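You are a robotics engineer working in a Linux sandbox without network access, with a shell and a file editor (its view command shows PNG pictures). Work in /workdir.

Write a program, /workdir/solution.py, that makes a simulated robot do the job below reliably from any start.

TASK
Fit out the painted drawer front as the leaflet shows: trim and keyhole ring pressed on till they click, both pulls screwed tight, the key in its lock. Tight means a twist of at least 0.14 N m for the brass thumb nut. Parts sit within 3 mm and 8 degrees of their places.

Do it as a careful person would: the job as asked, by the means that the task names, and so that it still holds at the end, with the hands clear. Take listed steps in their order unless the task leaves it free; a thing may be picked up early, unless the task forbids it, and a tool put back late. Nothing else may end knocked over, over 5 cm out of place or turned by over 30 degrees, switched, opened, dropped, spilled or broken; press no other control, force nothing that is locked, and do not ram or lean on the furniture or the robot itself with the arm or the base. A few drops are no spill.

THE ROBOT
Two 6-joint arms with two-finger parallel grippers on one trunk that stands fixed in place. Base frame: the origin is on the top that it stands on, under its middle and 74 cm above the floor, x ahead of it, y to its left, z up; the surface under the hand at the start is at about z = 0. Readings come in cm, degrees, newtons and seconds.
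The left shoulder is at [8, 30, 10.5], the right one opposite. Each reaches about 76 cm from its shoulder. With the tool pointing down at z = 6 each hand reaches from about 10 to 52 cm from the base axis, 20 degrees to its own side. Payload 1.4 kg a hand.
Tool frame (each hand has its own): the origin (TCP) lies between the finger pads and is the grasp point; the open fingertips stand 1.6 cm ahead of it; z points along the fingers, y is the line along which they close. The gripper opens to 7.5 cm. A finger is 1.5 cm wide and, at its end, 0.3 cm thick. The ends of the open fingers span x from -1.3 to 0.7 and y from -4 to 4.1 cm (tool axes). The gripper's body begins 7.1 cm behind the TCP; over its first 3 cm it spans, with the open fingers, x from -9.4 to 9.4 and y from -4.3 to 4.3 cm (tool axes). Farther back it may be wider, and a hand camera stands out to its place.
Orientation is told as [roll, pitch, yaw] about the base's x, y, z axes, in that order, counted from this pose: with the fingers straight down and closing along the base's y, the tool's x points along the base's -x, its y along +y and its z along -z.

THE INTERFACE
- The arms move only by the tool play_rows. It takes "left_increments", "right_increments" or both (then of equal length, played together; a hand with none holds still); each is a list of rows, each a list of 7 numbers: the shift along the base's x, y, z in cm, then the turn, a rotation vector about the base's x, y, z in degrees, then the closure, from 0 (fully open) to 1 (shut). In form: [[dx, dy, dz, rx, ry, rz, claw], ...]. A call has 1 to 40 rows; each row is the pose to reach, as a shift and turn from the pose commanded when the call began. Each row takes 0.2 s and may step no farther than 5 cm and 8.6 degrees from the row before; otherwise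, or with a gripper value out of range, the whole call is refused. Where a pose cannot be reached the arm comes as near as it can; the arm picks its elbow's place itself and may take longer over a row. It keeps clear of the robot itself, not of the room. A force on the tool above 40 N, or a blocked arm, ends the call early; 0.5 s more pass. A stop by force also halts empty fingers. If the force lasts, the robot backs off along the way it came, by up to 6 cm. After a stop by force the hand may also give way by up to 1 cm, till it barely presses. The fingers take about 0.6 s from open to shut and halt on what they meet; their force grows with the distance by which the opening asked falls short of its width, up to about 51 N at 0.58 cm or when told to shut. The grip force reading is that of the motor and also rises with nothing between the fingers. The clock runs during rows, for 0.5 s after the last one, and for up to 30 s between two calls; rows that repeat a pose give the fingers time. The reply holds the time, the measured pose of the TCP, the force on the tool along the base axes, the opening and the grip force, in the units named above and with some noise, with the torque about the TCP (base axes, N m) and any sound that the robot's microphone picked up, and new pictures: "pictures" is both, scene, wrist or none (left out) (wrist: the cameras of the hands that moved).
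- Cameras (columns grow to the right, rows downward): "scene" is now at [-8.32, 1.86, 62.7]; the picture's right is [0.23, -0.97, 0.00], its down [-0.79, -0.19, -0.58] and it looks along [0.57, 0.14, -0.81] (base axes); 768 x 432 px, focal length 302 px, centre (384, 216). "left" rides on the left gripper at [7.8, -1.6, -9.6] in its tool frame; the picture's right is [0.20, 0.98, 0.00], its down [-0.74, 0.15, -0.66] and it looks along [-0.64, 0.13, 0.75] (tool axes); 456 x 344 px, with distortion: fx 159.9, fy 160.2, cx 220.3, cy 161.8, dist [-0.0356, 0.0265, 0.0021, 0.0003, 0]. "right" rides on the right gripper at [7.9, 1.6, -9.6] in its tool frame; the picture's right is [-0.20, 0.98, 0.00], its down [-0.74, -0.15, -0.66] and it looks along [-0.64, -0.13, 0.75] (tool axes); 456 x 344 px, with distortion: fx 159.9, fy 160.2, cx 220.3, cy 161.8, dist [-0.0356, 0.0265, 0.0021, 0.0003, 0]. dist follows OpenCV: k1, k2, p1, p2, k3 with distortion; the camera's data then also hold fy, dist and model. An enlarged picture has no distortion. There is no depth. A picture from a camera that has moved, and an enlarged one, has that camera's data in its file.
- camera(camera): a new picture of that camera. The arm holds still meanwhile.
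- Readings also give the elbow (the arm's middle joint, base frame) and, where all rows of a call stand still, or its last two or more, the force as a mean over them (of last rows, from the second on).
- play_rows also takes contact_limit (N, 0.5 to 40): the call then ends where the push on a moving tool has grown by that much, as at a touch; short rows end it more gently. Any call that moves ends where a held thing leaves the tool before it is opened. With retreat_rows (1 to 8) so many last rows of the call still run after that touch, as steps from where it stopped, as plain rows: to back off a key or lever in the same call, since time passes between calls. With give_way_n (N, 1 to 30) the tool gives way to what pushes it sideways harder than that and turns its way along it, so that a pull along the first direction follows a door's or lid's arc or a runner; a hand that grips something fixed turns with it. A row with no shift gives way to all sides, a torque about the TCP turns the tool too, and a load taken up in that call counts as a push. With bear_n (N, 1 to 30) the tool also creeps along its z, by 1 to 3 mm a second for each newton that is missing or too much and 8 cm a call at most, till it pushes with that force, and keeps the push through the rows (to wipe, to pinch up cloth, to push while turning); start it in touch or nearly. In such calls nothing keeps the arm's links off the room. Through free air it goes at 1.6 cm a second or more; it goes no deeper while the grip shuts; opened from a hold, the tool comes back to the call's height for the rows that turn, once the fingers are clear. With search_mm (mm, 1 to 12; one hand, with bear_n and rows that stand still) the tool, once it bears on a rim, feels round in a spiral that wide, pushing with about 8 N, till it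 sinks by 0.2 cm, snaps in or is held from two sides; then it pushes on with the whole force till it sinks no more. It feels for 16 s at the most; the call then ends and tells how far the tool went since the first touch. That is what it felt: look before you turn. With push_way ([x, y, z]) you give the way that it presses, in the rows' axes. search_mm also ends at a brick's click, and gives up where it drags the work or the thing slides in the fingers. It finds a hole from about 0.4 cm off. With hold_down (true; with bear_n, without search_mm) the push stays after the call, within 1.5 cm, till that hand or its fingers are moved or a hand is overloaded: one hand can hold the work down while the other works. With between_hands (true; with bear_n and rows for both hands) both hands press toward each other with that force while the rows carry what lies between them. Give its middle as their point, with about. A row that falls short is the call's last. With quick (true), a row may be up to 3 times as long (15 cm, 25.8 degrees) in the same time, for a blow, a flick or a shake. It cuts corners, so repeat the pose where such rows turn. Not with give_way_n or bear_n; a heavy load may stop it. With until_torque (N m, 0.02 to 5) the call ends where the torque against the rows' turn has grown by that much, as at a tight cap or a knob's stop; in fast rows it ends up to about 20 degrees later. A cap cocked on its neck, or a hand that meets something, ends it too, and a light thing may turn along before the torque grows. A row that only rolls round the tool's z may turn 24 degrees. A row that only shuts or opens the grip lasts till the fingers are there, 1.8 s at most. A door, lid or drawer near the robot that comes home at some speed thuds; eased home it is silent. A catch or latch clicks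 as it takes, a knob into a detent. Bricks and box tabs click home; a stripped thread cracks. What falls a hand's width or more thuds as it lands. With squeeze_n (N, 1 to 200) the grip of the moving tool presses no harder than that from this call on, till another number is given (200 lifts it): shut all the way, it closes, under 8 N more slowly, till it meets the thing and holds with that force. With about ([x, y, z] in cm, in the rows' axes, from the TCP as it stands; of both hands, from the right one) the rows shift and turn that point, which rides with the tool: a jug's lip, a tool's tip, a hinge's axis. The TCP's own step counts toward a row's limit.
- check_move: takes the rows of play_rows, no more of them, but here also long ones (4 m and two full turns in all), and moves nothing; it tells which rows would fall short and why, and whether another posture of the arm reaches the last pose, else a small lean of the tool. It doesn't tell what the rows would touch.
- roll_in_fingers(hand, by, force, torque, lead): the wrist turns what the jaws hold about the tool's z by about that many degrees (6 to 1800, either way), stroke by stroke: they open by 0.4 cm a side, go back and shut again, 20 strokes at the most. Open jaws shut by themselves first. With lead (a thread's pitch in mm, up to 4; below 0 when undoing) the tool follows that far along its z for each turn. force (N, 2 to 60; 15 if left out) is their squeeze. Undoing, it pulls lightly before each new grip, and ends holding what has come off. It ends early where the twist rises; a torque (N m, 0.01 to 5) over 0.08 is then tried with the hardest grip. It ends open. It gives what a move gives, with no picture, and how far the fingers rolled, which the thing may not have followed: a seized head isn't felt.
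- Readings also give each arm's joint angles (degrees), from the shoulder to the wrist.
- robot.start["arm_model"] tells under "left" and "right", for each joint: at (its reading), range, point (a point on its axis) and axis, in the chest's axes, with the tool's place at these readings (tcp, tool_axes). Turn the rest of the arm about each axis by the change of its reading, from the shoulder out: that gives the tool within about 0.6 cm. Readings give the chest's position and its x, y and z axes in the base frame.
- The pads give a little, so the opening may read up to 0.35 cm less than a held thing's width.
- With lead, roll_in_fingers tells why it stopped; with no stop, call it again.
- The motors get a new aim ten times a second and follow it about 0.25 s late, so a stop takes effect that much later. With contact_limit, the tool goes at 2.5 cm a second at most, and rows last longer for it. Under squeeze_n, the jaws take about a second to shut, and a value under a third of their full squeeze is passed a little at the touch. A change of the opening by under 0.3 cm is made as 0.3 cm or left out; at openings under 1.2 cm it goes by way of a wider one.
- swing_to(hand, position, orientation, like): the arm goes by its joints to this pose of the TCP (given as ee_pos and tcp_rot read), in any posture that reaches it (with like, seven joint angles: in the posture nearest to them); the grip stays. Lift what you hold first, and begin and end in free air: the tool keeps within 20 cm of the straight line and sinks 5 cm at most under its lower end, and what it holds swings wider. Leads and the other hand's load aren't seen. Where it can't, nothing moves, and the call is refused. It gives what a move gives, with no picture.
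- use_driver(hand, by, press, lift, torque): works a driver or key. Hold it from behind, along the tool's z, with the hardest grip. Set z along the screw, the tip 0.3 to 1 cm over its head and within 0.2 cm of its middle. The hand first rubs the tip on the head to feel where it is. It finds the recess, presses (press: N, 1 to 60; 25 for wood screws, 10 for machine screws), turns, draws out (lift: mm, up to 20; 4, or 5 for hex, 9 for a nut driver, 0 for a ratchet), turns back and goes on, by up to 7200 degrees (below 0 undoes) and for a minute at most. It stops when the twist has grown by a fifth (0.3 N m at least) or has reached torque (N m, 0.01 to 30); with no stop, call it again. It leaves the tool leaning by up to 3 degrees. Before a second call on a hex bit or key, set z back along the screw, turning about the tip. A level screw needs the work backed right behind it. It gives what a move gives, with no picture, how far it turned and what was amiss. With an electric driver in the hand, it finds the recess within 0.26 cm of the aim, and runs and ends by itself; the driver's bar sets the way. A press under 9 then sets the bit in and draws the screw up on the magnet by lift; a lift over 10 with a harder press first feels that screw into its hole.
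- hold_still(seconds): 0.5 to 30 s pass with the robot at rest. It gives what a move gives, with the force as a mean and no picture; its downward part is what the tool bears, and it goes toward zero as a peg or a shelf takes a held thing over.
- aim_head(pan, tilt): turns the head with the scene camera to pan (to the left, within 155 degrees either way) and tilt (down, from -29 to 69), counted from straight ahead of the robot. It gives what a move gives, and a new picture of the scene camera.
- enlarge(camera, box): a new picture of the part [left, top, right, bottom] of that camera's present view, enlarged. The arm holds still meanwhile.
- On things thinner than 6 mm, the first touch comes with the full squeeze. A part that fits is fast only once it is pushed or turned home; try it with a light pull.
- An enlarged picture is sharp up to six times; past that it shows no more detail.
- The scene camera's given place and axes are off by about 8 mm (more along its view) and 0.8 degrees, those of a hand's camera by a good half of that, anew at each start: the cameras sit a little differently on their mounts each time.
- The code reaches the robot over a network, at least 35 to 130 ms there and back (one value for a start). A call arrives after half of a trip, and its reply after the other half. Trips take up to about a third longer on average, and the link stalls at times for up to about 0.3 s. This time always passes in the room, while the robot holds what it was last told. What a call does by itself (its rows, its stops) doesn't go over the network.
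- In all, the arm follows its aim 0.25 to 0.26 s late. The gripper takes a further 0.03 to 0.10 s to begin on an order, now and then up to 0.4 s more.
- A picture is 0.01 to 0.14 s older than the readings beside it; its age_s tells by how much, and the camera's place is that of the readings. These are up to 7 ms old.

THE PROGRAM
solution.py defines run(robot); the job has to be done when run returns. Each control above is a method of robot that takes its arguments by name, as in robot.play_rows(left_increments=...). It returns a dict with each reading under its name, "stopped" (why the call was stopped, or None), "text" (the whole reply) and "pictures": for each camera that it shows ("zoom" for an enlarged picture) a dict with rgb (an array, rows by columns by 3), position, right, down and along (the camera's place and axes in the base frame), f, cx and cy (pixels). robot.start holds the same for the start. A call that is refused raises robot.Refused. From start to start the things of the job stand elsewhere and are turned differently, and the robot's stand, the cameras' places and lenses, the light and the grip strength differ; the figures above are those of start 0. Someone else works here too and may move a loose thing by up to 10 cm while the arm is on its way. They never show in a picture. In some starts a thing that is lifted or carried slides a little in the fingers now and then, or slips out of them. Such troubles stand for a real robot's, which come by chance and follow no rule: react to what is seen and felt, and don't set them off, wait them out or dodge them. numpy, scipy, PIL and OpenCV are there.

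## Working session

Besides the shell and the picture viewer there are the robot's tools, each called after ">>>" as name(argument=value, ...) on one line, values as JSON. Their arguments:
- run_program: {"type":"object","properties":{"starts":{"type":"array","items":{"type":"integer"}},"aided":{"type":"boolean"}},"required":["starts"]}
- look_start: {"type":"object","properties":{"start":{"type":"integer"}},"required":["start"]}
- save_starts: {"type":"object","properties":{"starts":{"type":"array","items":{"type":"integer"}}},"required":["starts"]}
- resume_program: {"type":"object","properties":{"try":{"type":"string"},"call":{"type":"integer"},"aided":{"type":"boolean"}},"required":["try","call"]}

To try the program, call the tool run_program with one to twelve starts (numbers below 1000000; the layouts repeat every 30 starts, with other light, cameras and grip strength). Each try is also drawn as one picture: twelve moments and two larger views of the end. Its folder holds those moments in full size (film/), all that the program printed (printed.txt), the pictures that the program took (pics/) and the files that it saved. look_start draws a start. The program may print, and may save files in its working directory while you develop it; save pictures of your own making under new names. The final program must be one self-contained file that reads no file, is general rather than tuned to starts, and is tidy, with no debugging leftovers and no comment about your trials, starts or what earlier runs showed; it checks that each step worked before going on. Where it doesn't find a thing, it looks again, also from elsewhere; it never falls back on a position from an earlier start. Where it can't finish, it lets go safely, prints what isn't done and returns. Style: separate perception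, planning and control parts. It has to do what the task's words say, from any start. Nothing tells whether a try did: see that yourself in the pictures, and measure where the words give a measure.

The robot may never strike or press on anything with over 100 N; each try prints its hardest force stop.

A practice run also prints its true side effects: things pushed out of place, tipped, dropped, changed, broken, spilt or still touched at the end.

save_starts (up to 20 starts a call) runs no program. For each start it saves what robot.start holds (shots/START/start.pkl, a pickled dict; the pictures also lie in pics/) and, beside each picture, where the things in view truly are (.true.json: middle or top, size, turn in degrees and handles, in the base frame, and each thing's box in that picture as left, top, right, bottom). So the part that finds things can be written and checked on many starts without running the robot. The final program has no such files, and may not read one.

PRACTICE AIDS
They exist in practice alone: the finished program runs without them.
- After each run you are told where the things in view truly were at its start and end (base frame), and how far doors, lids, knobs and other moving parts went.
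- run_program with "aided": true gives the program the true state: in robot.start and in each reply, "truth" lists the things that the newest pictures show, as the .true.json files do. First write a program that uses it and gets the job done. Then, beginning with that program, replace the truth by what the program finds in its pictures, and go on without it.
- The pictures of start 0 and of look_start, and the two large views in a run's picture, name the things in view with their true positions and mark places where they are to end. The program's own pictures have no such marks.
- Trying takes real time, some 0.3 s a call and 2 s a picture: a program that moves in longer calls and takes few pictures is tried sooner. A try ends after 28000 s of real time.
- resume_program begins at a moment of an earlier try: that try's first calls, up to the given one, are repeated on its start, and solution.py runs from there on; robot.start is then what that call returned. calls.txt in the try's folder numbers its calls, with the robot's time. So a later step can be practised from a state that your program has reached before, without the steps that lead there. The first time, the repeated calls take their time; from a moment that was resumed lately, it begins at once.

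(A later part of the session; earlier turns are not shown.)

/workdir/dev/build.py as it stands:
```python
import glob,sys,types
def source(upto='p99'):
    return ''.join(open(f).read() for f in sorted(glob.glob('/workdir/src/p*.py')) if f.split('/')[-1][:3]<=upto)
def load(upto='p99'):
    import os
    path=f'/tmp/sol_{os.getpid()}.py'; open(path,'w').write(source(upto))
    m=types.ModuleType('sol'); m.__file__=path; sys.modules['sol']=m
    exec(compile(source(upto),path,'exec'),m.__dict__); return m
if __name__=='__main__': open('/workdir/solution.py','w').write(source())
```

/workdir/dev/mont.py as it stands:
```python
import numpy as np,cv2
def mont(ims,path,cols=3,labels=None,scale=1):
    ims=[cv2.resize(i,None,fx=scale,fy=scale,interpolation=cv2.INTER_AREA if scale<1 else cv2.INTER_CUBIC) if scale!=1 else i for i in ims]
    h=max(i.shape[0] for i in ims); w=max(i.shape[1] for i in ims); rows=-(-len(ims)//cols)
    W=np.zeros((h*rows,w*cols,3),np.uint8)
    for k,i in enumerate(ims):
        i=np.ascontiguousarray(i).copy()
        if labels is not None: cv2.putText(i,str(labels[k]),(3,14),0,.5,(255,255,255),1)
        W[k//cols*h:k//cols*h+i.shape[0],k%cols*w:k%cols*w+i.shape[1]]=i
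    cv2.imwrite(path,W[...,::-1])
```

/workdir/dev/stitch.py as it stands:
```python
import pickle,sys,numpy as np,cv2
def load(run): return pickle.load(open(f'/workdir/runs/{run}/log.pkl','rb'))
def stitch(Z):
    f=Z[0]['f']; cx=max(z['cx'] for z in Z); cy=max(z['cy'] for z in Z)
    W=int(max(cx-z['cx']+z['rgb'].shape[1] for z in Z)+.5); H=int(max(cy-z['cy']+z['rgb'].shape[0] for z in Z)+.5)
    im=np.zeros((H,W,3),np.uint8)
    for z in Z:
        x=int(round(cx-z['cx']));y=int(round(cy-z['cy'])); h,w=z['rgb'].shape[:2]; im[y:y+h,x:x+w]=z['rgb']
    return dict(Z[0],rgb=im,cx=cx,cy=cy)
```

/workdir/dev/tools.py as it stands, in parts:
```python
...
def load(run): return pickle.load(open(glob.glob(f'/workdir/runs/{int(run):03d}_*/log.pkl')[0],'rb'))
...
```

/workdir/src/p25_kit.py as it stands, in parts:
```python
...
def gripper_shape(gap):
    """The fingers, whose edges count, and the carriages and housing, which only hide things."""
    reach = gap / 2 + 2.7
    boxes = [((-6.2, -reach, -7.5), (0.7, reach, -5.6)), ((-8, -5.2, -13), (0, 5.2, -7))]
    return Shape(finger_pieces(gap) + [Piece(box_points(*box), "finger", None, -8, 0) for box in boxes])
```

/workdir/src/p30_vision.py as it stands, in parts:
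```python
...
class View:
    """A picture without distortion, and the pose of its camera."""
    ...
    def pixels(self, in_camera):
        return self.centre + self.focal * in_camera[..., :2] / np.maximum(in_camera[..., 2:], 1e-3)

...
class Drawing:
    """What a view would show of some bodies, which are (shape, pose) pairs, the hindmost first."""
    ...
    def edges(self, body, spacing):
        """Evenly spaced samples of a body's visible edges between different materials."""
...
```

```bash
cd /workdir; cat $(ls -d runs/*|tail -1)/printed.txt | grep -v -E '^(right_|chest|head)' | sed 's/stopped in row/STOP/; s/: the force on the tool changed.*got//' | cut -c1-220
```

```text
mount [  8.494  -1.604 -10.357] 0.8183484133461132
  fix left [-0.15 -0.29 -0.16 -1.94 -0.15  1.73] match 0.95 901
mount [ 7.992  1.763 -8.5  ] 0.8590129953434811
  fix right [ 0.03 -0.25 -0.22  0.29  1.24  0.55] match 0.96 924
plan 0.14593673200087495 0.14357336701505594 seat turn 1 grasp yaw -60 lean 0 [-0.05  0.09  1.7 ] 0.06s
PICK keyhole ring
  fix left [ 0.09 -0.12 -0.17 -0.12 -0.18  0.22] match 0.89 324
  look [ 0.    0.01  0.07  0.03 -0.21 -0.02] m0.92 part [20.26 38.35 -2.13] [-0.5 -0.4  0.1] m0.89
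  look [ 0.04 -0.18 -0.03  0.09  0.04 -0.19] m0.92 part [20.29 38.33 -2.16] [-0.7 -0.6  0.3] m0.89
  look [ 0.05 -0.01  0.09  0.13 -0.17 -0.16] m0.92 part [20.3  38.31 -2.17] [-0.8 -0.7 -0.7] m0.90
  at [ 0.07 -0.05 -0.04  0.17 -0.15  0.61]
  gap 2.45 51.0 []
  held [ 0.01  0.02  0.03 -0.01 -0.09  0.06] m0.92 dH [ 0.05 -0.02 -0.04 -0.16  0.16 -0.3 ] m0.93 err [20.36 38.31 -2.18]
  gap 2.45 []
  held [ 0.08  0.08  0.09  0.06 -0.29  0.11] m0.89 dH [-0.01 -0.   -0.   -0.12  0.09  0.28] m0.93 err [20.5  38.36  0.32]
  truth []
PLACE
  fix left [-0.08  0.09 -0.3   0.44  0.04  0.17] match 0.94 1002
  held [-0.16  0.02 -0.03  0.35 -0.14 -0.24] m0.79 dH [-0.01  0.01  0.02  0.48 -0.36 -0.39] m0.95 err [-0.12  0.    2.24  0.71 -0.68 -0.53]
  held [ 0.02  0.01  0.    0.12 -0.12 -0.1 ] m0.79 dH [ 0.02 -0.01 -0.01 -0.3  -0.18  0.17] m0.97 err [ 0.19 -0.06  1.38 -0.5  -0.81  0.25]
  held [ 0.06  0.04 -0.02 -0.03  0.03  0.18] m0.80 dH [ 0.01  0.01 -0.01 -0.01 -0.09  0.22] m0.96 err [ 0.06  0.04  0.96 -0.06 -0.1   0.45]
  held [ 0.08 -0.01  0.02 -0.11 -0.09  0.1 ] m0.81 dH [ 0.01 -0.01 -0.   -0.   -0.04 -0.33] m0.97 err [ 0.11 -0.02  1.07 -0.18 -0.09 -0.17]
    [ 0.04  0.11  0.99 -0.05  0.19 -0.07] F [-2.8  2.5 -1.5] gap 2.45 ["STOP 2 (left hand)"]
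  held [-0.04 -0.05  0.   -0.02 -0.02 -0.12] m0.80 dH [-0.02 -0.    0.01  0.1   0.04 -0.36] m0.96 err [-0.02  0.06  1.01  0.03  0.21 -0.56]
  bear 4
    [-0.03 -0.08  0.69 -0.2   0.02 -0.65] F [ 0.8 -0.8  3.4] gap 2.45 []
  held [-0.01  0.1  -0.    0.18  0.07  0.08] m0.80 dH [ 0.01  0.01 -0.   -0.62 -0.34  0.22] m0.97 err [-0.02  0.04  0.68 -0.64 -0.26 -0.35]
  bear 8
    [-0.03  0.03  0.65 -0.71 -0.33 -0.35] F [ 2.2 -1.5  6.9] gap 2.45 []
  held [ 0.01  0.01  0.02  0.01 -0.01  0.  ] m0.80 dH [ 0.   -0.    0.01 -0.01 -0.15 -0.26] m0.96 err [-0.02  0.05  0.68 -0.72 -0.49 -0.61]
  bear 14
    [-0.03  0.06  0.62 -1.83 -1.37 -0.62] F [ 1.4 -1.2 11. ] gap 2.45 []
  held [ 0.01  0.    0.03  0.   -0.07  0.01] m0.78 dH [-0.   -0.01  0.02 -1.08 -1.17 -0.24] m0.96 err [-0.03  0.05  0.67 -2.9  -2.61 -0.86]
  bear 22
    [-0.08  0.05  0.1  -3.58 -3.07 -0.86] F [-0.6  0.3 16.8] gap 2.45 []
  held [ 0.01  0.01  0.06 -0.06 -0.06  0.01] m0.76 dH [  0.03  -0.05   0.39 -13.01 -13.7    0.16] m0.97 err [ -0.04   0.01   0.54 -16.54 -16.94  -0.77]
  bear 30
    [ -0.07   0.04   0.24 -17.04 -17.28  -0.65] F [-1.   0.3 25.1] gap 2.45 []
  held [ 0.03 -0.04  0.13 -0.13 -0.22 -0.09] m0.77 dH [ 0.03 -0.02  0.13  0.14 -0.25 -0.38] m0.96 err [ -0.    -0.02   0.49 -17.09 -17.67  -1.18]
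  relieve
    [  0.02  -0.1    0.67 -16.29 -16.92  -1.29] F [-1.8  1.8  6.9] gap 2.45 []
  open [-0.8  0.2  8.5] []
  look [ 0.01  0.01 -0.36  0.3   0.2  -0.01] m0.73 part [ 0.46 -0.06  0.16] [-1.1 -1.4 15. ] m0.92
  RESULT [ 0.06 -0.06  0.16 -0.94 -1.54 -0.02] []
plan 0.3781776054711072 0.2887986675558743 seat turn 0 grasp yaw -90 lean 0 [-0.    0.1   1.25] 0.02s
PICK back plate
  fix left [ 0.14 -0.27 -0.19 -0.15 -0.9  -0.12] match 0.89 282
  look [ 0.1  -0.04 -0.02 -0.02 -0.22 -0.07] m0.83 part [-7.12 34.23 -1.39] [-0.3 -0.2 -0. ] m0.80
  look [-0.    0.08  0.03  0.18 -0.04  0.24] m0.84 part [-7.11 34.2  -1.41] [-0.7 -0.4 -0.1] m0.79
  look [ 0.03  0.02  0.01  0.05 -0.04  0.01] m0.83 part [-7.11 34.2  -1.38] [-0.7 -0.3 -0.1] m0.80
  at [-0.09 -0.06 -0.12  0.11  0.08 -0.02]
  gap 3.7 50.9 []
  held [ 0.02 -0.02  0.   -0.03 -0.04 -0.07] m0.82 dH [-0.02  0.02  0.04  0.2   0.6  -0.1 ] m0.78 err [-7.11 34.19 -1.34]
  gap 3.7 []
  held [ 0.08  0.02 -0.01  0.05 -0.19  0.01] m0.78 dH [-0.01  0.05  0.03  0.1  -0.06 -0.02] m0.79 err [-7.19 34.21  0.99]
  truth [([-7.3, 34.5, 1.9], -90.0, 1), ([-7.2, -34.5, -0.5], -90.0, 0)]
PLACE
  fix left [-0.06  0.03  0.03  0.25  0.1   0.05] match 0.97 683
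  held [-0.01  0.03  0.05  0.05  0.02  0.01] m0.96 dH [ 0.01 -0.06 -0.07 -0.42  0.73  0.18] m0.83 err [ 0.2  -0.21  3.03 -0.65  0.41  0.34]
  held [-0.01  0.03 -0.03  0.11  0.07  0.07] m0.95 dH [-0.   -0.   -0.01 -0.06 -0.03 -0.01] m0.83 err [-0.13  0.04  1.87  0.27  0.12 -0.2 ]
  held [ 0.01 -0.08  0.01 -0.03 -0.07 -0.22] m0.95 dH [ 0.   -0.02  0.    0.05 -0.04 -0.02] m0.82 err [-0.14  0.02  1.87  0.18  0.21 -0.14]
  held [-0.02 -0.01 -0.01  0.    0.05  0.  ] m0.96 dH [-0.    0.02 -0.   -0.07 -0.12  0.06] m0.82 err [ 0.03 -0.09  2.03 -0.09 -0.26  0.01]
    [ 0.06 -0.18  1.72 -0.31 -0.55  0.01] F [ 1.  -1.  -0.8] gap 3.7 []
  held [0.01 0.04 0.02 0.03 0.   0.08] m0.95 dH [ 0.01  0.01  0.01  0.02  0.22 -0.03] m0.82 err [ 0.08 -0.14  1.75 -0.26 -0.32  0.06]
    [ 0.11 -0.14  1.37 -0.38 -0.52  0.15] F [ 0.3 -0.4 -1.2] gap 3.7 []
  held [-0.02 -0.01  0.01  0.01  0.04 -0.06] m0.95 dH [-0.   -0.01 -0.   -0.07 -0.07 -0.  ] m0.82 err [ 0.1  -0.16  1.37 -0.44 -0.56  0.08]
    [ 0.08 -0.14  0.94 -0.45 -0.56  0.09] F [-0.1 -0.5 -0.3] gap 3.7 []
  held [-0.   -0.    0.01 -0.01  0.01 -0.  ] m0.95 dH [ 0.   -0.01 -0.02 -0.31 -0.06 -0.13] m0.79 err [ 0.08 -0.15  0.93 -0.77 -0.61 -0.04]
    [ 0.11 -0.16  0.54 -0.88 -0.61 -0.04] F [-0.3  0.2 -0.5] gap 3.7 []
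  held [ 0.   -0.01  0.01  0.02 -0.03  0.  ] m0.94 dH [-0.01  0.01  0.02  0.35  0.16  0.1 ] m0.81 err [ 0.11 -0.17  0.56 -0.5  -0.48  0.06]
  open [-0.5 -0.1  0.3] []
  look [ 0.06  0.02  0.03  0.04 -0.06  0.15] m0.93 part [ 1.64 13.38 -0.19] [-1.2  1.8 -1.1] m0.84
  RESULT [ 0.04 -0.12 -0.19 -1.24  1.8  -1.12] [([1.6, 13.5, 0.7], -91.0, 0), ([-7.2, -34.5, -0.5], -90.0, 0)]
plan 2.157817457055231 2.066774353038115 seat turn 0 grasp yaw -90 lean 12 [-4.3   0.32  1.4 ] 0.02s
PICK bail
  fix left [ 0.15  0.01  0.08  0.19 -0.44 -0.1 ] match 0.89 323
  look [ 0.04  0.04  0.03  0.13 -0.16  0.12] m0.84 part [ 1.01 33.37 -1.54] [0. 0. 0.] m0.95
  look [-0.02  0.03  0.01  0.06  0.    0.04] m0.84 part [ 1.   33.37 -1.54] [0.1 0.  0. ] m0.94
  look [ 0.03  0.03  0.01  0.02 -0.09  0.1 ] m0.83 part [ 0.97 33.39 -1.5 ] [0.1 0.1 0.1] m0.91
  at [ 0.08 -0.01 -0.03 -0.09 -0.19 -0.07]
  gap 1.48 50.8 []
  held [-0.01 -0.03  0.   -0.05  0.01 -0.06] m0.79 dH [ 0.06 -0.04 -0.01 -0.02 -0.09 -0.06] m0.91 err [ 1.01 33.32 -1.52]
  gap 1.48 []
  held [ 0.11  0.08 -0.02  0.18 -0.22  0.  ] m0.80 dH [ 0.01  0.02 -0.    0.01 -0.13  0.01] m0.94 err [ 0.99 33.18  0.55]
  truth [([-1.1, 33.3, 0.9], -90.0, 0), ([-1.1, -33.5, -1.2], -90.0, 0)]
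PLACE
  fix left [-0.08  0.08  0.05  0.44  0.03  0.02] match 0.93 811
  held [-0.02 -0.05  0.02  0.09 -0.11 -0.16] m0.84 dH [-0.   -0.01  0.01  0.01 -0.42 -0.02] m0.90 err [ 0.2  -0.26  2.92  0.04 -1.02 -0.4 ]
  held [-0.04  0.    0.02  0.1  -0.07 -0.  ] m0.82 dH [ 0.   -0.01 -0.01 -0.09 -0.1  -0.03] m0.89 err [ 0.01  0.09  1.6   0.43 -0.03  0.06]
  held [-0.01 -0.   -0.    0.02  0.02 -0.  ] m0.83 dH [ 0.    0.   -0.    0.01  0.02 -0.03] m0.88 err [ 0.06  0.08  1.58 -0.05  0.12  0.2 ]
  held [ 0.04  0.04 -0.01  0.02 -0.03  0.07] m0.83 dH [ 0.02  0.02 -0.01 -0.04 -0.02  0.02] m0.89 err [ 0.06  0.07  1.62 -0.08 -0.02  0.22]
    [ 0.15  0.05  1.36 -0.29 -0.21  0.26] F [ 0.8  0.1 -0.5] gap 1.48 []
  held [ 0.01 -0.01  0.   -0.   -0.02 -0.02] m0.80 dH [-0.02 -0.02  0.01  0.05  0.01 -0.  ] m0.88 err [ 0.14  0.03  1.38 -0.25 -0.21  0.24]
    [ 0.03  0.03  0.94 -0.27 -0.2   0.15] F [-0.1 -0.9 -0.2] gap 1.48 []
  held [ 0.02  0.04 -0.    0.02 -0.01  0.09] m0.77 dH [-0.    0.01  0.01 -0.07  0.08 -0.07] m0.87 err [ 0.05  0.08  0.94 -0.32 -0.13  0.16]
    [ 0.08  0.06  0.38 -0.34  0.07  0.22] F [0.6 0.1 0.2] gap 1.48 []
  held [-0.01  0.    0.01  0.04 -0.03 -0.06] m0.76 dH [-0.01 -0.    0.01  0.04  0.1   0.02] m0.81 err [ 0.07  0.05  0.4  -0.25  0.15  0.18]
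    [ 0.07  0.03  0.15 -0.27  0.05  0.1 ] F [-0.1  0.7  1.7] gap 1.48 []
  held [-0.    0.01  0.01 -0.03  0.01  0.07] m0.76 dH [-0.    0.01  0.01  0.18 -0.15  0.06] m0.80 err [ 0.06  0.05  0.18 -0.11 -0.09  0.23]
  open [-0.1 -0.3  0.3] []
  look [-0.03 -0.01 -0.02  0.09 -0.02 -0.01] m0.77 part [ 1.68 13.53  0.51] [ 0.  -0.5  0.2] m0.80
  RESULT [ 0.08  0.03  0.16  0.02 -0.52  0.22] [([-0.4, 13.5, 0.8], -90.0, 0), ([-1.1, -33.5, -1.2], -90.0, 0)]
plan 0.46231495702591385 0.25388942267289444 seat turn 0 grasp yaw 90 lean 0 [-0.   -0.1   5.57] 0.02s
PICK key
  fix right [-0.14  0.24  0.02 -0.02 -0.29  0.2 ] match 0.87 601
  look [ 0.05  0.   -0.1  -0.06  0.16 -0.08] m0.79 part [ 20.28 -38.49  -2.01] [ 0.   0.2 -0.3] m0.58
  look [0.01 0.24 0.01 0.02 0.03 0.33] m0.83 part [ 20.21 -38.5   -1.96] [0.1 0.8 0.3] m0.55
  look [ 0.02  0.04  0.01  0.03 -0.03  0.04] m0.83 part [ 20.19 -38.53  -1.94] [-0.1  0.8  1.2] m0.69
  at [ 0.09  0.04  0.11  0.02 -0.26 -0.95]
  gap 0.42 51.1 []
  held [ 0.01  0.   -0.01  0.02 -0.02 -0.  ] m0.84 dH [-0.   -0.08 -0.01 -1.02  0.89  0.4 ] m0.46 err [ 20.2  -38.6   -1.96]
  gap 0.42 []
  held [ 0.18  0.11 -0.06  0.01 -0.21  0.15] m0.81 dH [ 0.04  0.13  0.01  1.68 -0.56  0.03] m0.81 err [ 20.41 -38.58   1.84]
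  truth [([20.5, -38.6, 4.8], -90.0, 1)]
PLACE
  fix right [-0.12 -0.16 -0.23 -1.13 -0.19 -0.01] match 0.95 798
  held [ 0.06  0.03  0.03  0.16 -0.1  -0.13] m0.91 dH [ 0.01  0.01 -0.01  0.04  0.   -0.38] m0.52 err [ 0.21  0.11  3.49  1.03 -0.95 -0.98]
  held [ 0.01 -0.08 -0.02 -0.22 -0.08 -0.02] m0.92 dH [ 0.   -0.02  0.01 -0.   -0.19  0.09] m0.44 err [-0.04 -0.14  2.27 -0.31 -0.14  0.1 ]
  held [-0.02  0.    0.   -0.04  0.01  0.02] m0.91 dH [-0.01  0.01  0.01 -0.05  0.07  0.04] m0.33 err [-0.05 -0.15  2.04 -0.6   0.05  0.16]
  held [-0.09  0.03 -0.02 -0.11  0.04  0.16] m0.91 dH [-0.01  0.   -0.    0.09 -0.09 -0.05] m0.44 err [ 0.01 -0.05  1.98 -0.31 -0.01  0.07]
    [-0.08 -0.04  1.42 -0.47  0.01  0.17] F [0.4 0.3 0.9] gap 0.42 []
  held [ 0.05 -0.01 -0.02 -0.02 -0.04 -0.06] m0.91 dH [ 0.03 -0.01 -0.02 -0.24  0.06  0.05] m0.41 err [-0.   -0.06  1.39 -0.73  0.03  0.16]
    [ 0.   -0.07  0.83 -0.79  0.04  0.16] F [0.8 1.  0.2] gap 0.42 []
  held [-0.   -0.    0.02  0.    0.02 -0.  ] m0.90 dH [ 0.07  0.25  0.1   1.93 -0.62  0.32] m0.43 err [ 0.06  0.18  0.95  1.14 -0.56  0.47]
    [ 0.04  0.18  0.32  1.08 -0.44  0.47] F [-0.4  1.2  0.1] gap 0.42 []
  held [ 0.01 -0.01 -0.02 -0.05 -0.01  0.  ] m0.89 dH [-0.02 -0.06 -0.07  0.8  -0.13 -0.05] m0.26 err [ 0.03  0.11  0.23  1.83 -0.59  0.42]
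    [ 0.09  0.05  0.13  1.84 -0.59  0.32] F [0.5 1.  1. ] gap 0.42 ["STOP 3 (right hand)"]
  held [-0.05  0.04  0.01  0.02  0.01  0.08] m0.87 dH [-0.03 -0.14 -0.01 -1.97  0.28 -0.01] m0.27 err [ 0.01 -0.05  0.13 -0.11 -0.29  0.39]
    [-0.03 -0.04  0.13 -0.11 -0.29  0.39] F [-0.2  0.1  0.8] gap 0.42 ["STOP 2 (right hand)"]
  held [ 0.01 -0.01  0.   -0.01  0.    0.  ] m0.88 dH [ 0.01  0.    0.01  0.3   0.09 -0.1 ] m0.27 err [-0.02 -0.05  0.14  0.18 -0.2   0.29]
    [-0.03 -0.04  0.13  0.29 -0.2   0.28] F [-0.5 -0.1  0.3] gap 0.42 ["STOP 3 (right hand)"]
  held [-0.   -0.01  0.01 -0.01 -0.    0.  ] m0.88 dH [-0.01  0.01 -0.    0.09  0.26 -0.37] m0.23 err [-0.04 -0.04  0.14  0.37  0.05 -0.08]
  open [-0.5 -0.1 -0.2] []
  look [-0.    0.06  0.   -0.03 -0.24 -0.01] m0.80 part [ 0.42  0.1  -0.98] [-0.2  0.3 -0.7] m0.54
  RESULT [ 0.02  0.1   0.02 -0.15  0.34 -0.69] [([0.4, 0.1, 1.7], -91.0, 2)]
plan 0.33460405587936215 0.007134770367487062 seat turn 21 grasp yaw 0 lean 0 [-0.1   0.    1.65] 0.06s
PICK thumb nut
  fix left [ 0.01  0.08  0.09 -0.2  -0.23  0.11] match 0.99 131
  look [-0.02 -0.02 -0.02 -0.29  0.02 -0.13] m0.96 part [15.16 38.92 -1.87] [-0.1  0.   0.1] m0.66
  look [-0.03  0.13  0.04 -0.04 -0.05  0.06] m0.95 part [15.15 38.91 -1.86] [-0.1 -0.1 -0. ] m0.63
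  look [ 0.07 -0.08  0.04  0.03 -0.13 -0.23] m0.95 part [15.1  38.93 -1.81] [-0.  -0.   1.5] m0.59
  at [-0.03 -0.06 -0.19 -0.05 -0.05 -1.48]
  gap 2.1 51.3 []
  held [-0.01  0.04 -0.    0.01  0.01  0.1 ] m0.95 dH [ 0.11 -0.1  -0.    0.28 -1.43  0.07] m0.69 err [15.2  38.87 -1.82]
  gap 2.1 []
  held [-0.02  0.07  0.01 -0.08 -0.02  0.09] m0.96 dH [ 0.02  0.01  0.03  0.71 -1.01  0.08] m0.64 err [15.13 38.85  0.22]
  truth [([1.8, 47.4, -2.4], -166.0, 120), ([15.3, 38.9, 1.2], 90.0, 1)]
  fix left [-0.06  0.09 -0.    0.14  0.22  0.11] match 0.90 1157
  held [-0.03  0.01  0.06  0.01 -0.06 -0.06] m0.78 dH [-0.01  0.01 -0.   -0.23 -0.1  -0.02] m0.76 err [-0.03 -0.04  2.33 -0.33 -0.78 -0.23]
  held [-0.   -0.04  0.01 -0.02 -0.02 -0.03] m0.78 dH [ 0.04 -0.03 -0.05  0.1  -0.12  0.06] m0.76 err [ 0.03 -0.07  1.1   0.14 -0.05 -0.17]
  held [-0.06  0.01 -0.01  0.14  0.16 -0.  ] m0.79 dH [-0.11  0.11  0.05  0.62  0.32 -0.01] m0.75 err [-0.27  0.26  1.03  0.98  0.76 -0.07]
  held [-0.03  0.01  0.01  0.02  0.05 -0.01] m0.77 dH [ 0.04 -0.05 -0.08 -0.4  -0.77  0.29] m0.73 err [-0.03  0.03  0.87 -0.22 -0.41  0.31]
    [-0.07 -0.03  0.91 -0.22 -0.41  0.31] F [1.2 0.3 2.1] gap 2.05 ["STOP 3 (left hand)"]
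  held [ 0.02  0.04 -0.02  0.02  0.01  0.  ] m0.77 dH [ 0.03  0.02 -0.01  0.16 -0.35  0.06] m0.75 err [-0.02  0.03  0.88 -0.03 -0.76  0.37]
    [ 0.    0.08  0.83 -0.04 -0.9   0.37] F [ 1.  -1.3  6.2] gap 2.05 []
  held [-0.01 -0.02  0.02 -0.06 -0.01 -0.  ] m0.78 dH [ 0.01 -0.02 -0.01  0.76  0.01  0.25] m0.73 err [ 0.01  0.03  0.84  0.66 -0.91  0.61]
NUT CALL 263
t: 233.9
left_ee_pos: [31.0, 18.94, 7.19]
left_tcp_rot: [-0.5, 2.9, -46.4]
left_contact_force: [0.4, 0.1, -0.6]
left_mean force: [0.41, -0.26, 0.28]
left_moment: [0.01, -0.01, 0.04]
left_finger_gap: 7.5
left_grasp_force: 0.1
left_joint angles: [27.2, 13.0, 0.0, 102.7, 67.1, 90.5, -19.2]
left_elbow: [13.11, 26.4, 36.2]
fingers rolled: 360.0
strokes: 3
  held [ 0.06  0.02  0.   -0.03 -0.12  0.12] m0.75 dH [-0.05  0.2  -0.02 -0.44 -1.16  0.02] m0.72 err [-0.1   0.09  0.94 -0.38 -2.6   2.96]
[([1.8, 47.4, -2.4], -166.0, 120), ([1.7, 16.7, 2.8], 29.0, 0)]
```

```bash
cd /workdir/dev && cat >> tools.py <<'E'
def loadW(run):
    W=pickle.load(open(glob.glob(f'/workdir/runs/{int(run):03d}_*/W.pkl')[0],'rb'))
    for w in W: w['views']=[View(*v) for v in w['views']]
    return W
KINDS={k.name:k for k in vars(S).values() if isinstance(k,Kind)}; KINDS.update({k.name:k for k in LEAVES})
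def dots(v,bodies,which,col=(0,255,0),sp=4.):
    im=v.rgb.copy(); d=Drawing(v,bodies)
    for b in which:
        e=d.edges(b,sp)
        if e is not None:
            for u in e.pixels.astype(int): im[u[1],u[0]]=col
    return im
E
cat > t.py <<'E'
from tools import *
W=loadW(13)
print([(i,w['tag'],w['kind'].split()[-1]) for i,w in enumerate(W)])
ids=[1,8,13,15,17,23,29,31,38,42,44,47,50,52,60,62,66,72,73,74]
ims=[dots(W[i]['views'][1],[(KINDS[W[i]['kind']].shape,W[i]['pose']),(gripper_shape(W[i]['gap']),W[i]['tool'])],[0]) for i in ids if i<len(W)]
mont(ims,'/workdir/pics/w.png',4,labels=ids)
E
python3 t.py
```

```text
[(0, 'part', 'ring'), (1, 'part', 'ring'), (2, 'part', 'ring'), (3, 'held', 'ring'), (4, 'held', 'ring'), (5, 'held', 'ring'), (6, 'held', 'ring'), (7, 'held', 'ring'), (8, 'held', 'ring'), (9, 'held', 'ring'), (10, 'held', 'ring'), (11, 'held', 'ring'), (12, 'held', 'ring'), (13, 'held', 'ring'), (14, 'held', 'ring'), (15, 'part', 'ring'), (16, 'part', 'plate'), (17, 'part', 'plate'), (18, 'part', 'plate'), (19, 'held', 'plate'), (20, 'held', 'plate'), (21, 'held', 'plate'), (22, 'held', 'plate'), (23, 'held', 'plate'), (24, 'held', 'plate'), (25, 'held', 'plate'), (26, 'held', 'plate'), (27, 'held', 'plate'), (28, 'held', 'plate'), (29, 'part', 'plate'), (30, 'part', 'bail'), (31, 'part', 'bail'), (32, 'part', 'bail'), (33, 'held', 'bail'), (34, 'held', 'bail'), (35, 'held', 'bail'), (36, 'held', 'bail'), (37, 'held', 'bail'), (38, 'held', 'bail'), (39, 'held', 'bail'), (40, 'held', 'bail'), (41, 'held', 'bail'), (42, 'held', 'bail'), (43, 'part', 'bail'), (44, 'part', 'key'), (45, 'part', 'key'), (46, 'part', 'key'), (47, 'held', 'key'), (48, 'held', 'key'), (49, 'held', 'key'), (50, 'held', 'key'), (51, 'held', 'key'), (52, 'held', 'key'), (53, 'held',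 'key'), (54, 'held', 'key'), (55, 'held', 'key'), (56, 'held', 'key'), (57, 'held', 'key'), (58, 'held', 'key'), (59, 'part', 'key'), (60, 'part', 'nut'), (61, 'part', 'nut'), (62, 'part', 'nut'), (63, 'held', 'nut'), (64, 'held', 'nut'), (65, 'held', 'nut'), (66, 'held', 'nut'), (67, 'held', 'nut'), (68, 'held', 'nut'), (69, 'held', 'nut'), (70, 'held', 'nut'), (71, 'held', 'nut')]
```

View /workdir/pics/w.png

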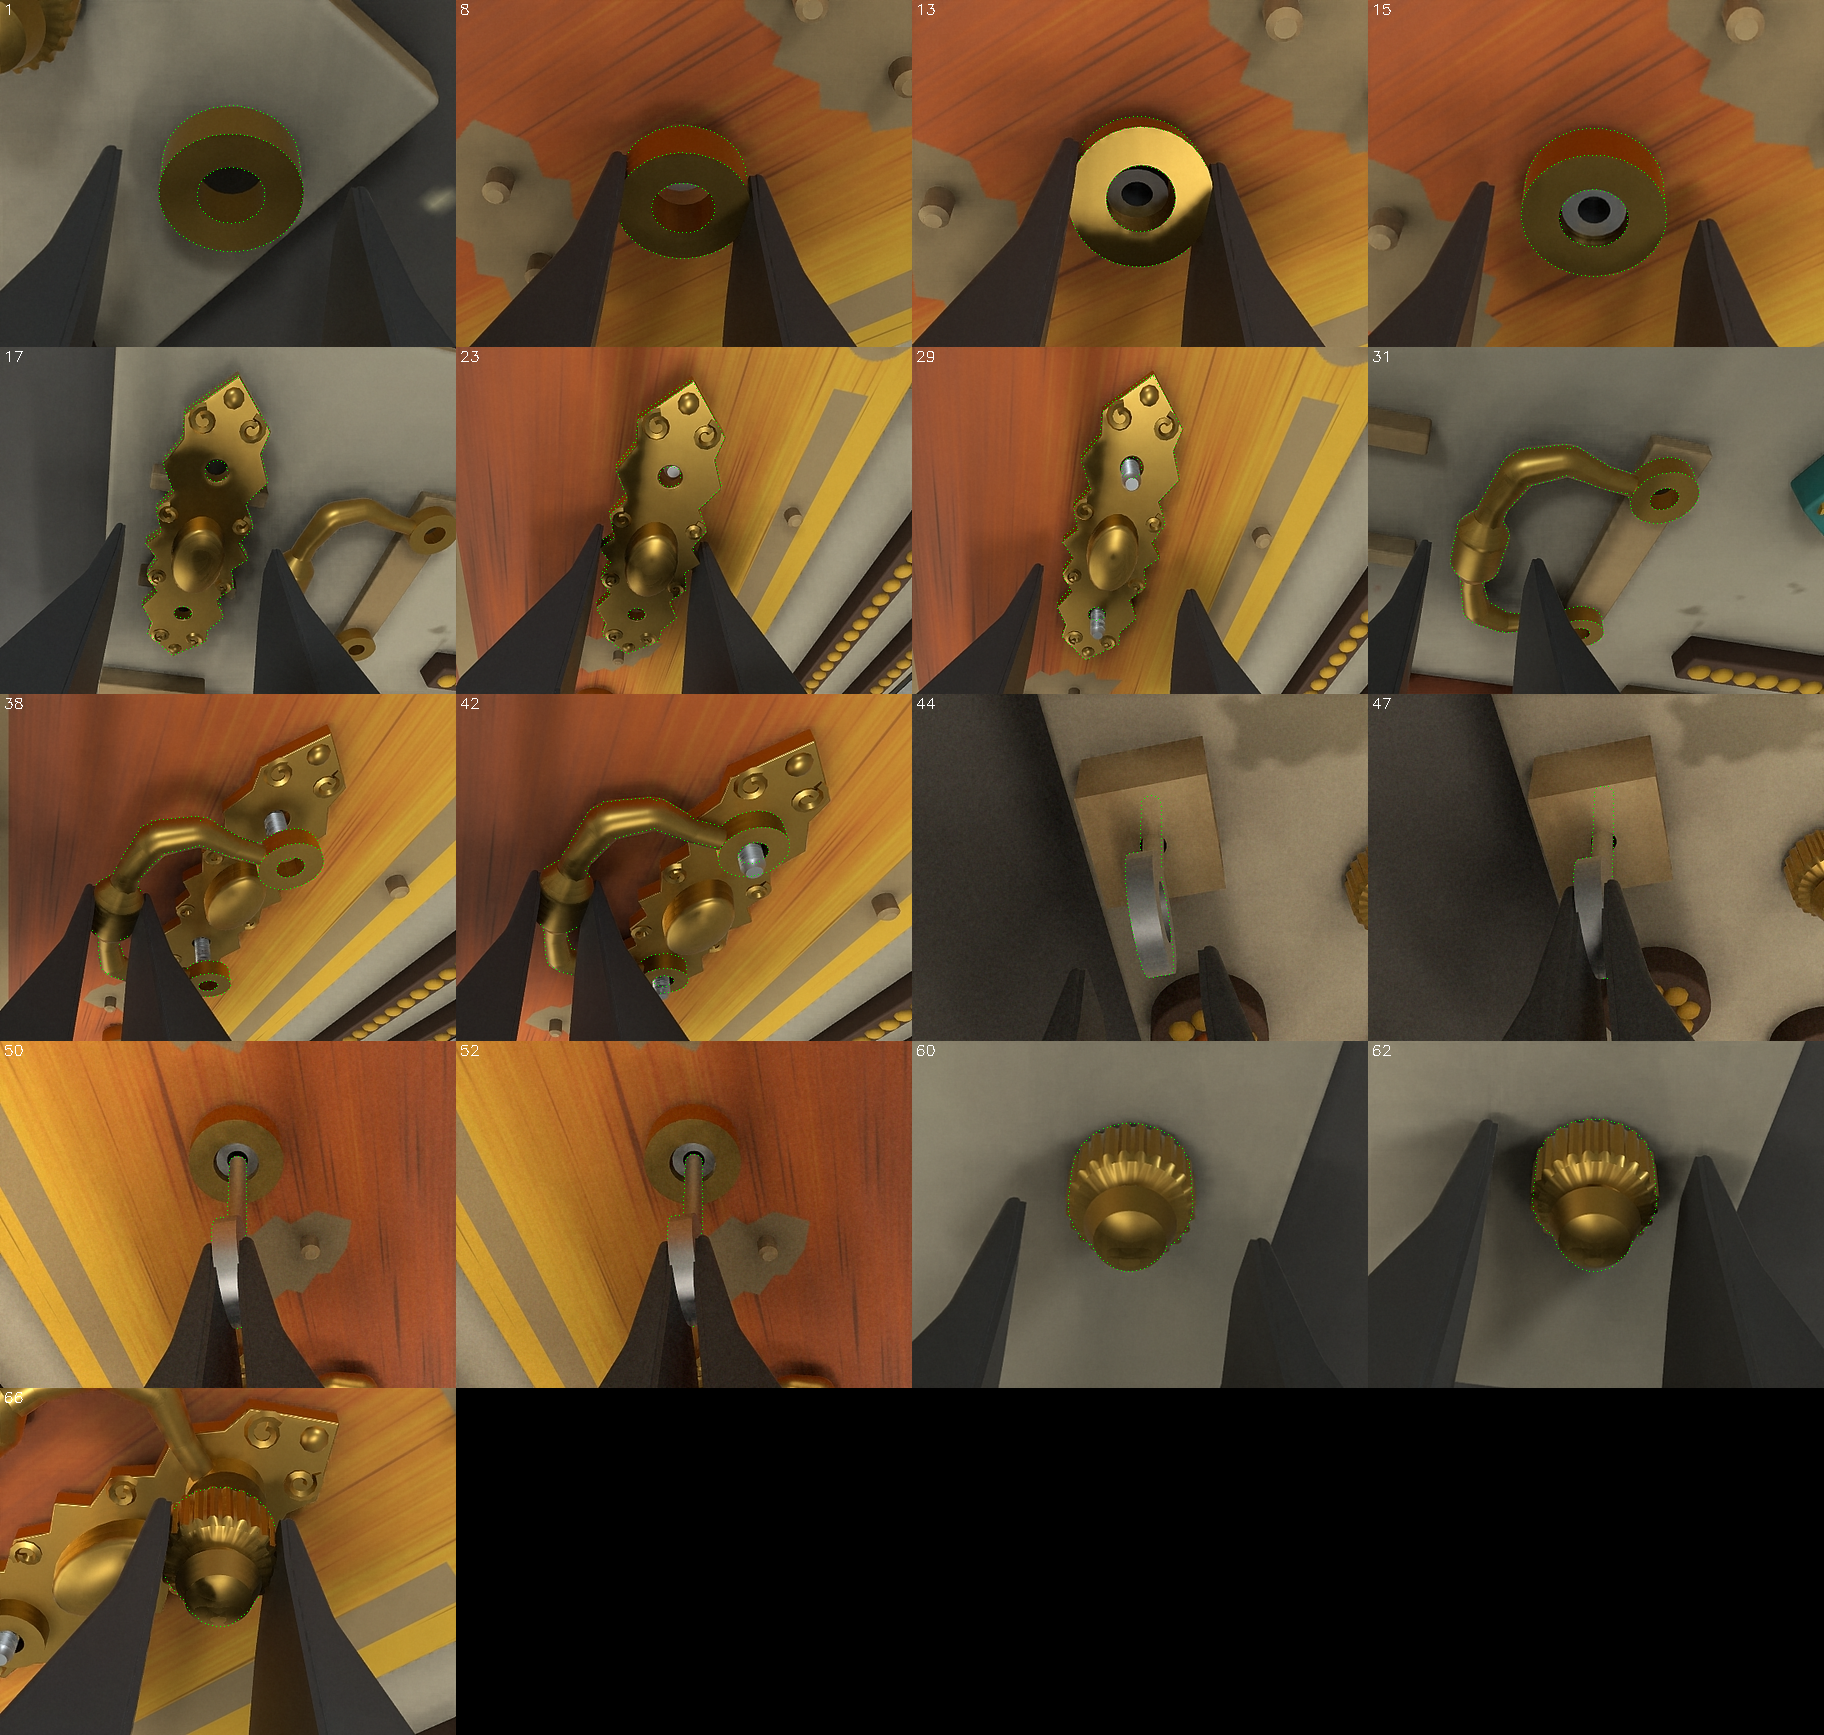

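```bash
cd /workdir; ls -la . src dev; wc -l src/*.py dev/*.py
```

```text
.:
total 40
drwxr-xr-x  8 agent agent 4096 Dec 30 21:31 .
drwxr-xr-x 22 root  root  4096 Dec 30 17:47 ..
drwxr-xr-x  3 agent agent 4096 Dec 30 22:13 dev
drwxr-xr-x  2 agent agent 4096 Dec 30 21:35 pics
drwxr-xr-x 14 agent agent 4096 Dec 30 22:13 runs
drwxr-xr-x 22 agent agent 4096 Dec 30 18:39 shots
-rw-r--r--  1 agent agent 1166 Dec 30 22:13 solution.py
drwxr-xr-x  2 agent agent 4096 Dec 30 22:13 src
drwxr-xr-x  3 agent agent 4096 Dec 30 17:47 start0

dev:
total 92
drwxr-xr-x 3 agent agent 4096 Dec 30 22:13 .
drwxr-xr-x 8 agent agent 4096 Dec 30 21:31 ..
drwxr-xr-x 2 agent agent 4096 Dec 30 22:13 __pycache__
-rw-r--r-- 1 agent agent 3092 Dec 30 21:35 ba.py
-rw-r--r-- 1 agent agent 3509 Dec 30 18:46 base.py
-rw-r--r-- 1 agent agent  478 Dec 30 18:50 build.py
-rw-r--r-- 1 agent agent 1039 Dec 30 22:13 exp.py
-rw-r--r-- 1 agent agent 6846 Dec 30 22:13 exp2.py
-rw-r--r-- 1 agent agent 1677 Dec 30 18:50 m1.py
-rw-r--r-- 1 agent agent 1241 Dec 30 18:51 m2.py
-rw-r--r-- 1 agent agent 1065 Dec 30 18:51 m3.py
-rw-r--r-- 1 agent agent  694 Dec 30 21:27 m4.py
-rw-r--r-- 1 agent agent 1356 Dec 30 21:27 m5.py
-rw-r--r-- 1 agent agent  374 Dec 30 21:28 m6.py
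-rw-r--r-- 1 agent agent 4624 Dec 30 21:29 m7.py
-rw-r--r-- 1 agent agent 2348 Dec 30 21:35 m8.py
-rw-r--r-- 1 agent agent  613 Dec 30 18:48 mont.py
-rw-r--r-- 1 agent agent  760 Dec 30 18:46 ortho.py
-rw-r--r-- 1 agent agent  512 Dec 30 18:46 stitch.py
-rw-r--r-- 1 agent agent  352 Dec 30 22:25 t.py
-rw-r--r-- 1 agent agent 2674 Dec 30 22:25 tools.py

src:
total 76
drwxr-xr-x 2 agent agent  4096 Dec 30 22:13 .
drwxr-xr-x 8 agent agent  4096 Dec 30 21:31 ..
-rw-r--r-- 1 agent agent   302 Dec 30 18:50 p00_head.py
-rw-r--r-- 1 agent agent  2199 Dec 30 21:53 p10_geometry.py
-rw-r--r-- 1 agent agent  3772 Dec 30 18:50 p20_shapes.py
-rw-r--r-- 1 agent agent  6838 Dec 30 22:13 p25_kit.py
-rw-r--r-- 1 agent agent  2551 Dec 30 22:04 p27_parts.py
-rw-r--r-- 1 agent agent 13216 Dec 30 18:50 p30_vision.py
-rw-r--r-- 1 agent agent  4464 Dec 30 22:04 p50_kinematics.py
-rw-r--r-- 1 agent agent  3485 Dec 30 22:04 p55_errors.py
-rw-r--r-- 1 agent agent  7500 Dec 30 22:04 p60_planning.py
-rw-r--r-- 1 agent agent  7129 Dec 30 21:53 p70_arm.py
   11 src/p00_head.py
   79 src/p10_geometry.py
   89 src/p20_shapes.py
  146 src/p25_kit.py
   48 src/p27_parts.py
  256 src/p30_vision.py
   82 src/p50_kinematics.py
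   74 src/p55_errors.py
  145 src/p60_planning.py
  150 src/p70_arm.py
   49 dev/ba.py
   71 dev/base.py
    9 dev/build.py
   23 dev/exp.py
   85 dev/exp2.py
   26 dev/m1.py
   20 dev/m2.py
   17 dev/m3.py
   17 dev/m4.py
   25 dev/m5.py
    5 dev/m6.py
   62 dev/m7.py
   41 dev/m8.py
   10 dev/mont.py
   13 dev/ortho.py
    9 dev/stitch.py
    6 dev/t.py
   50 dev/tools.py
 1618 total
```

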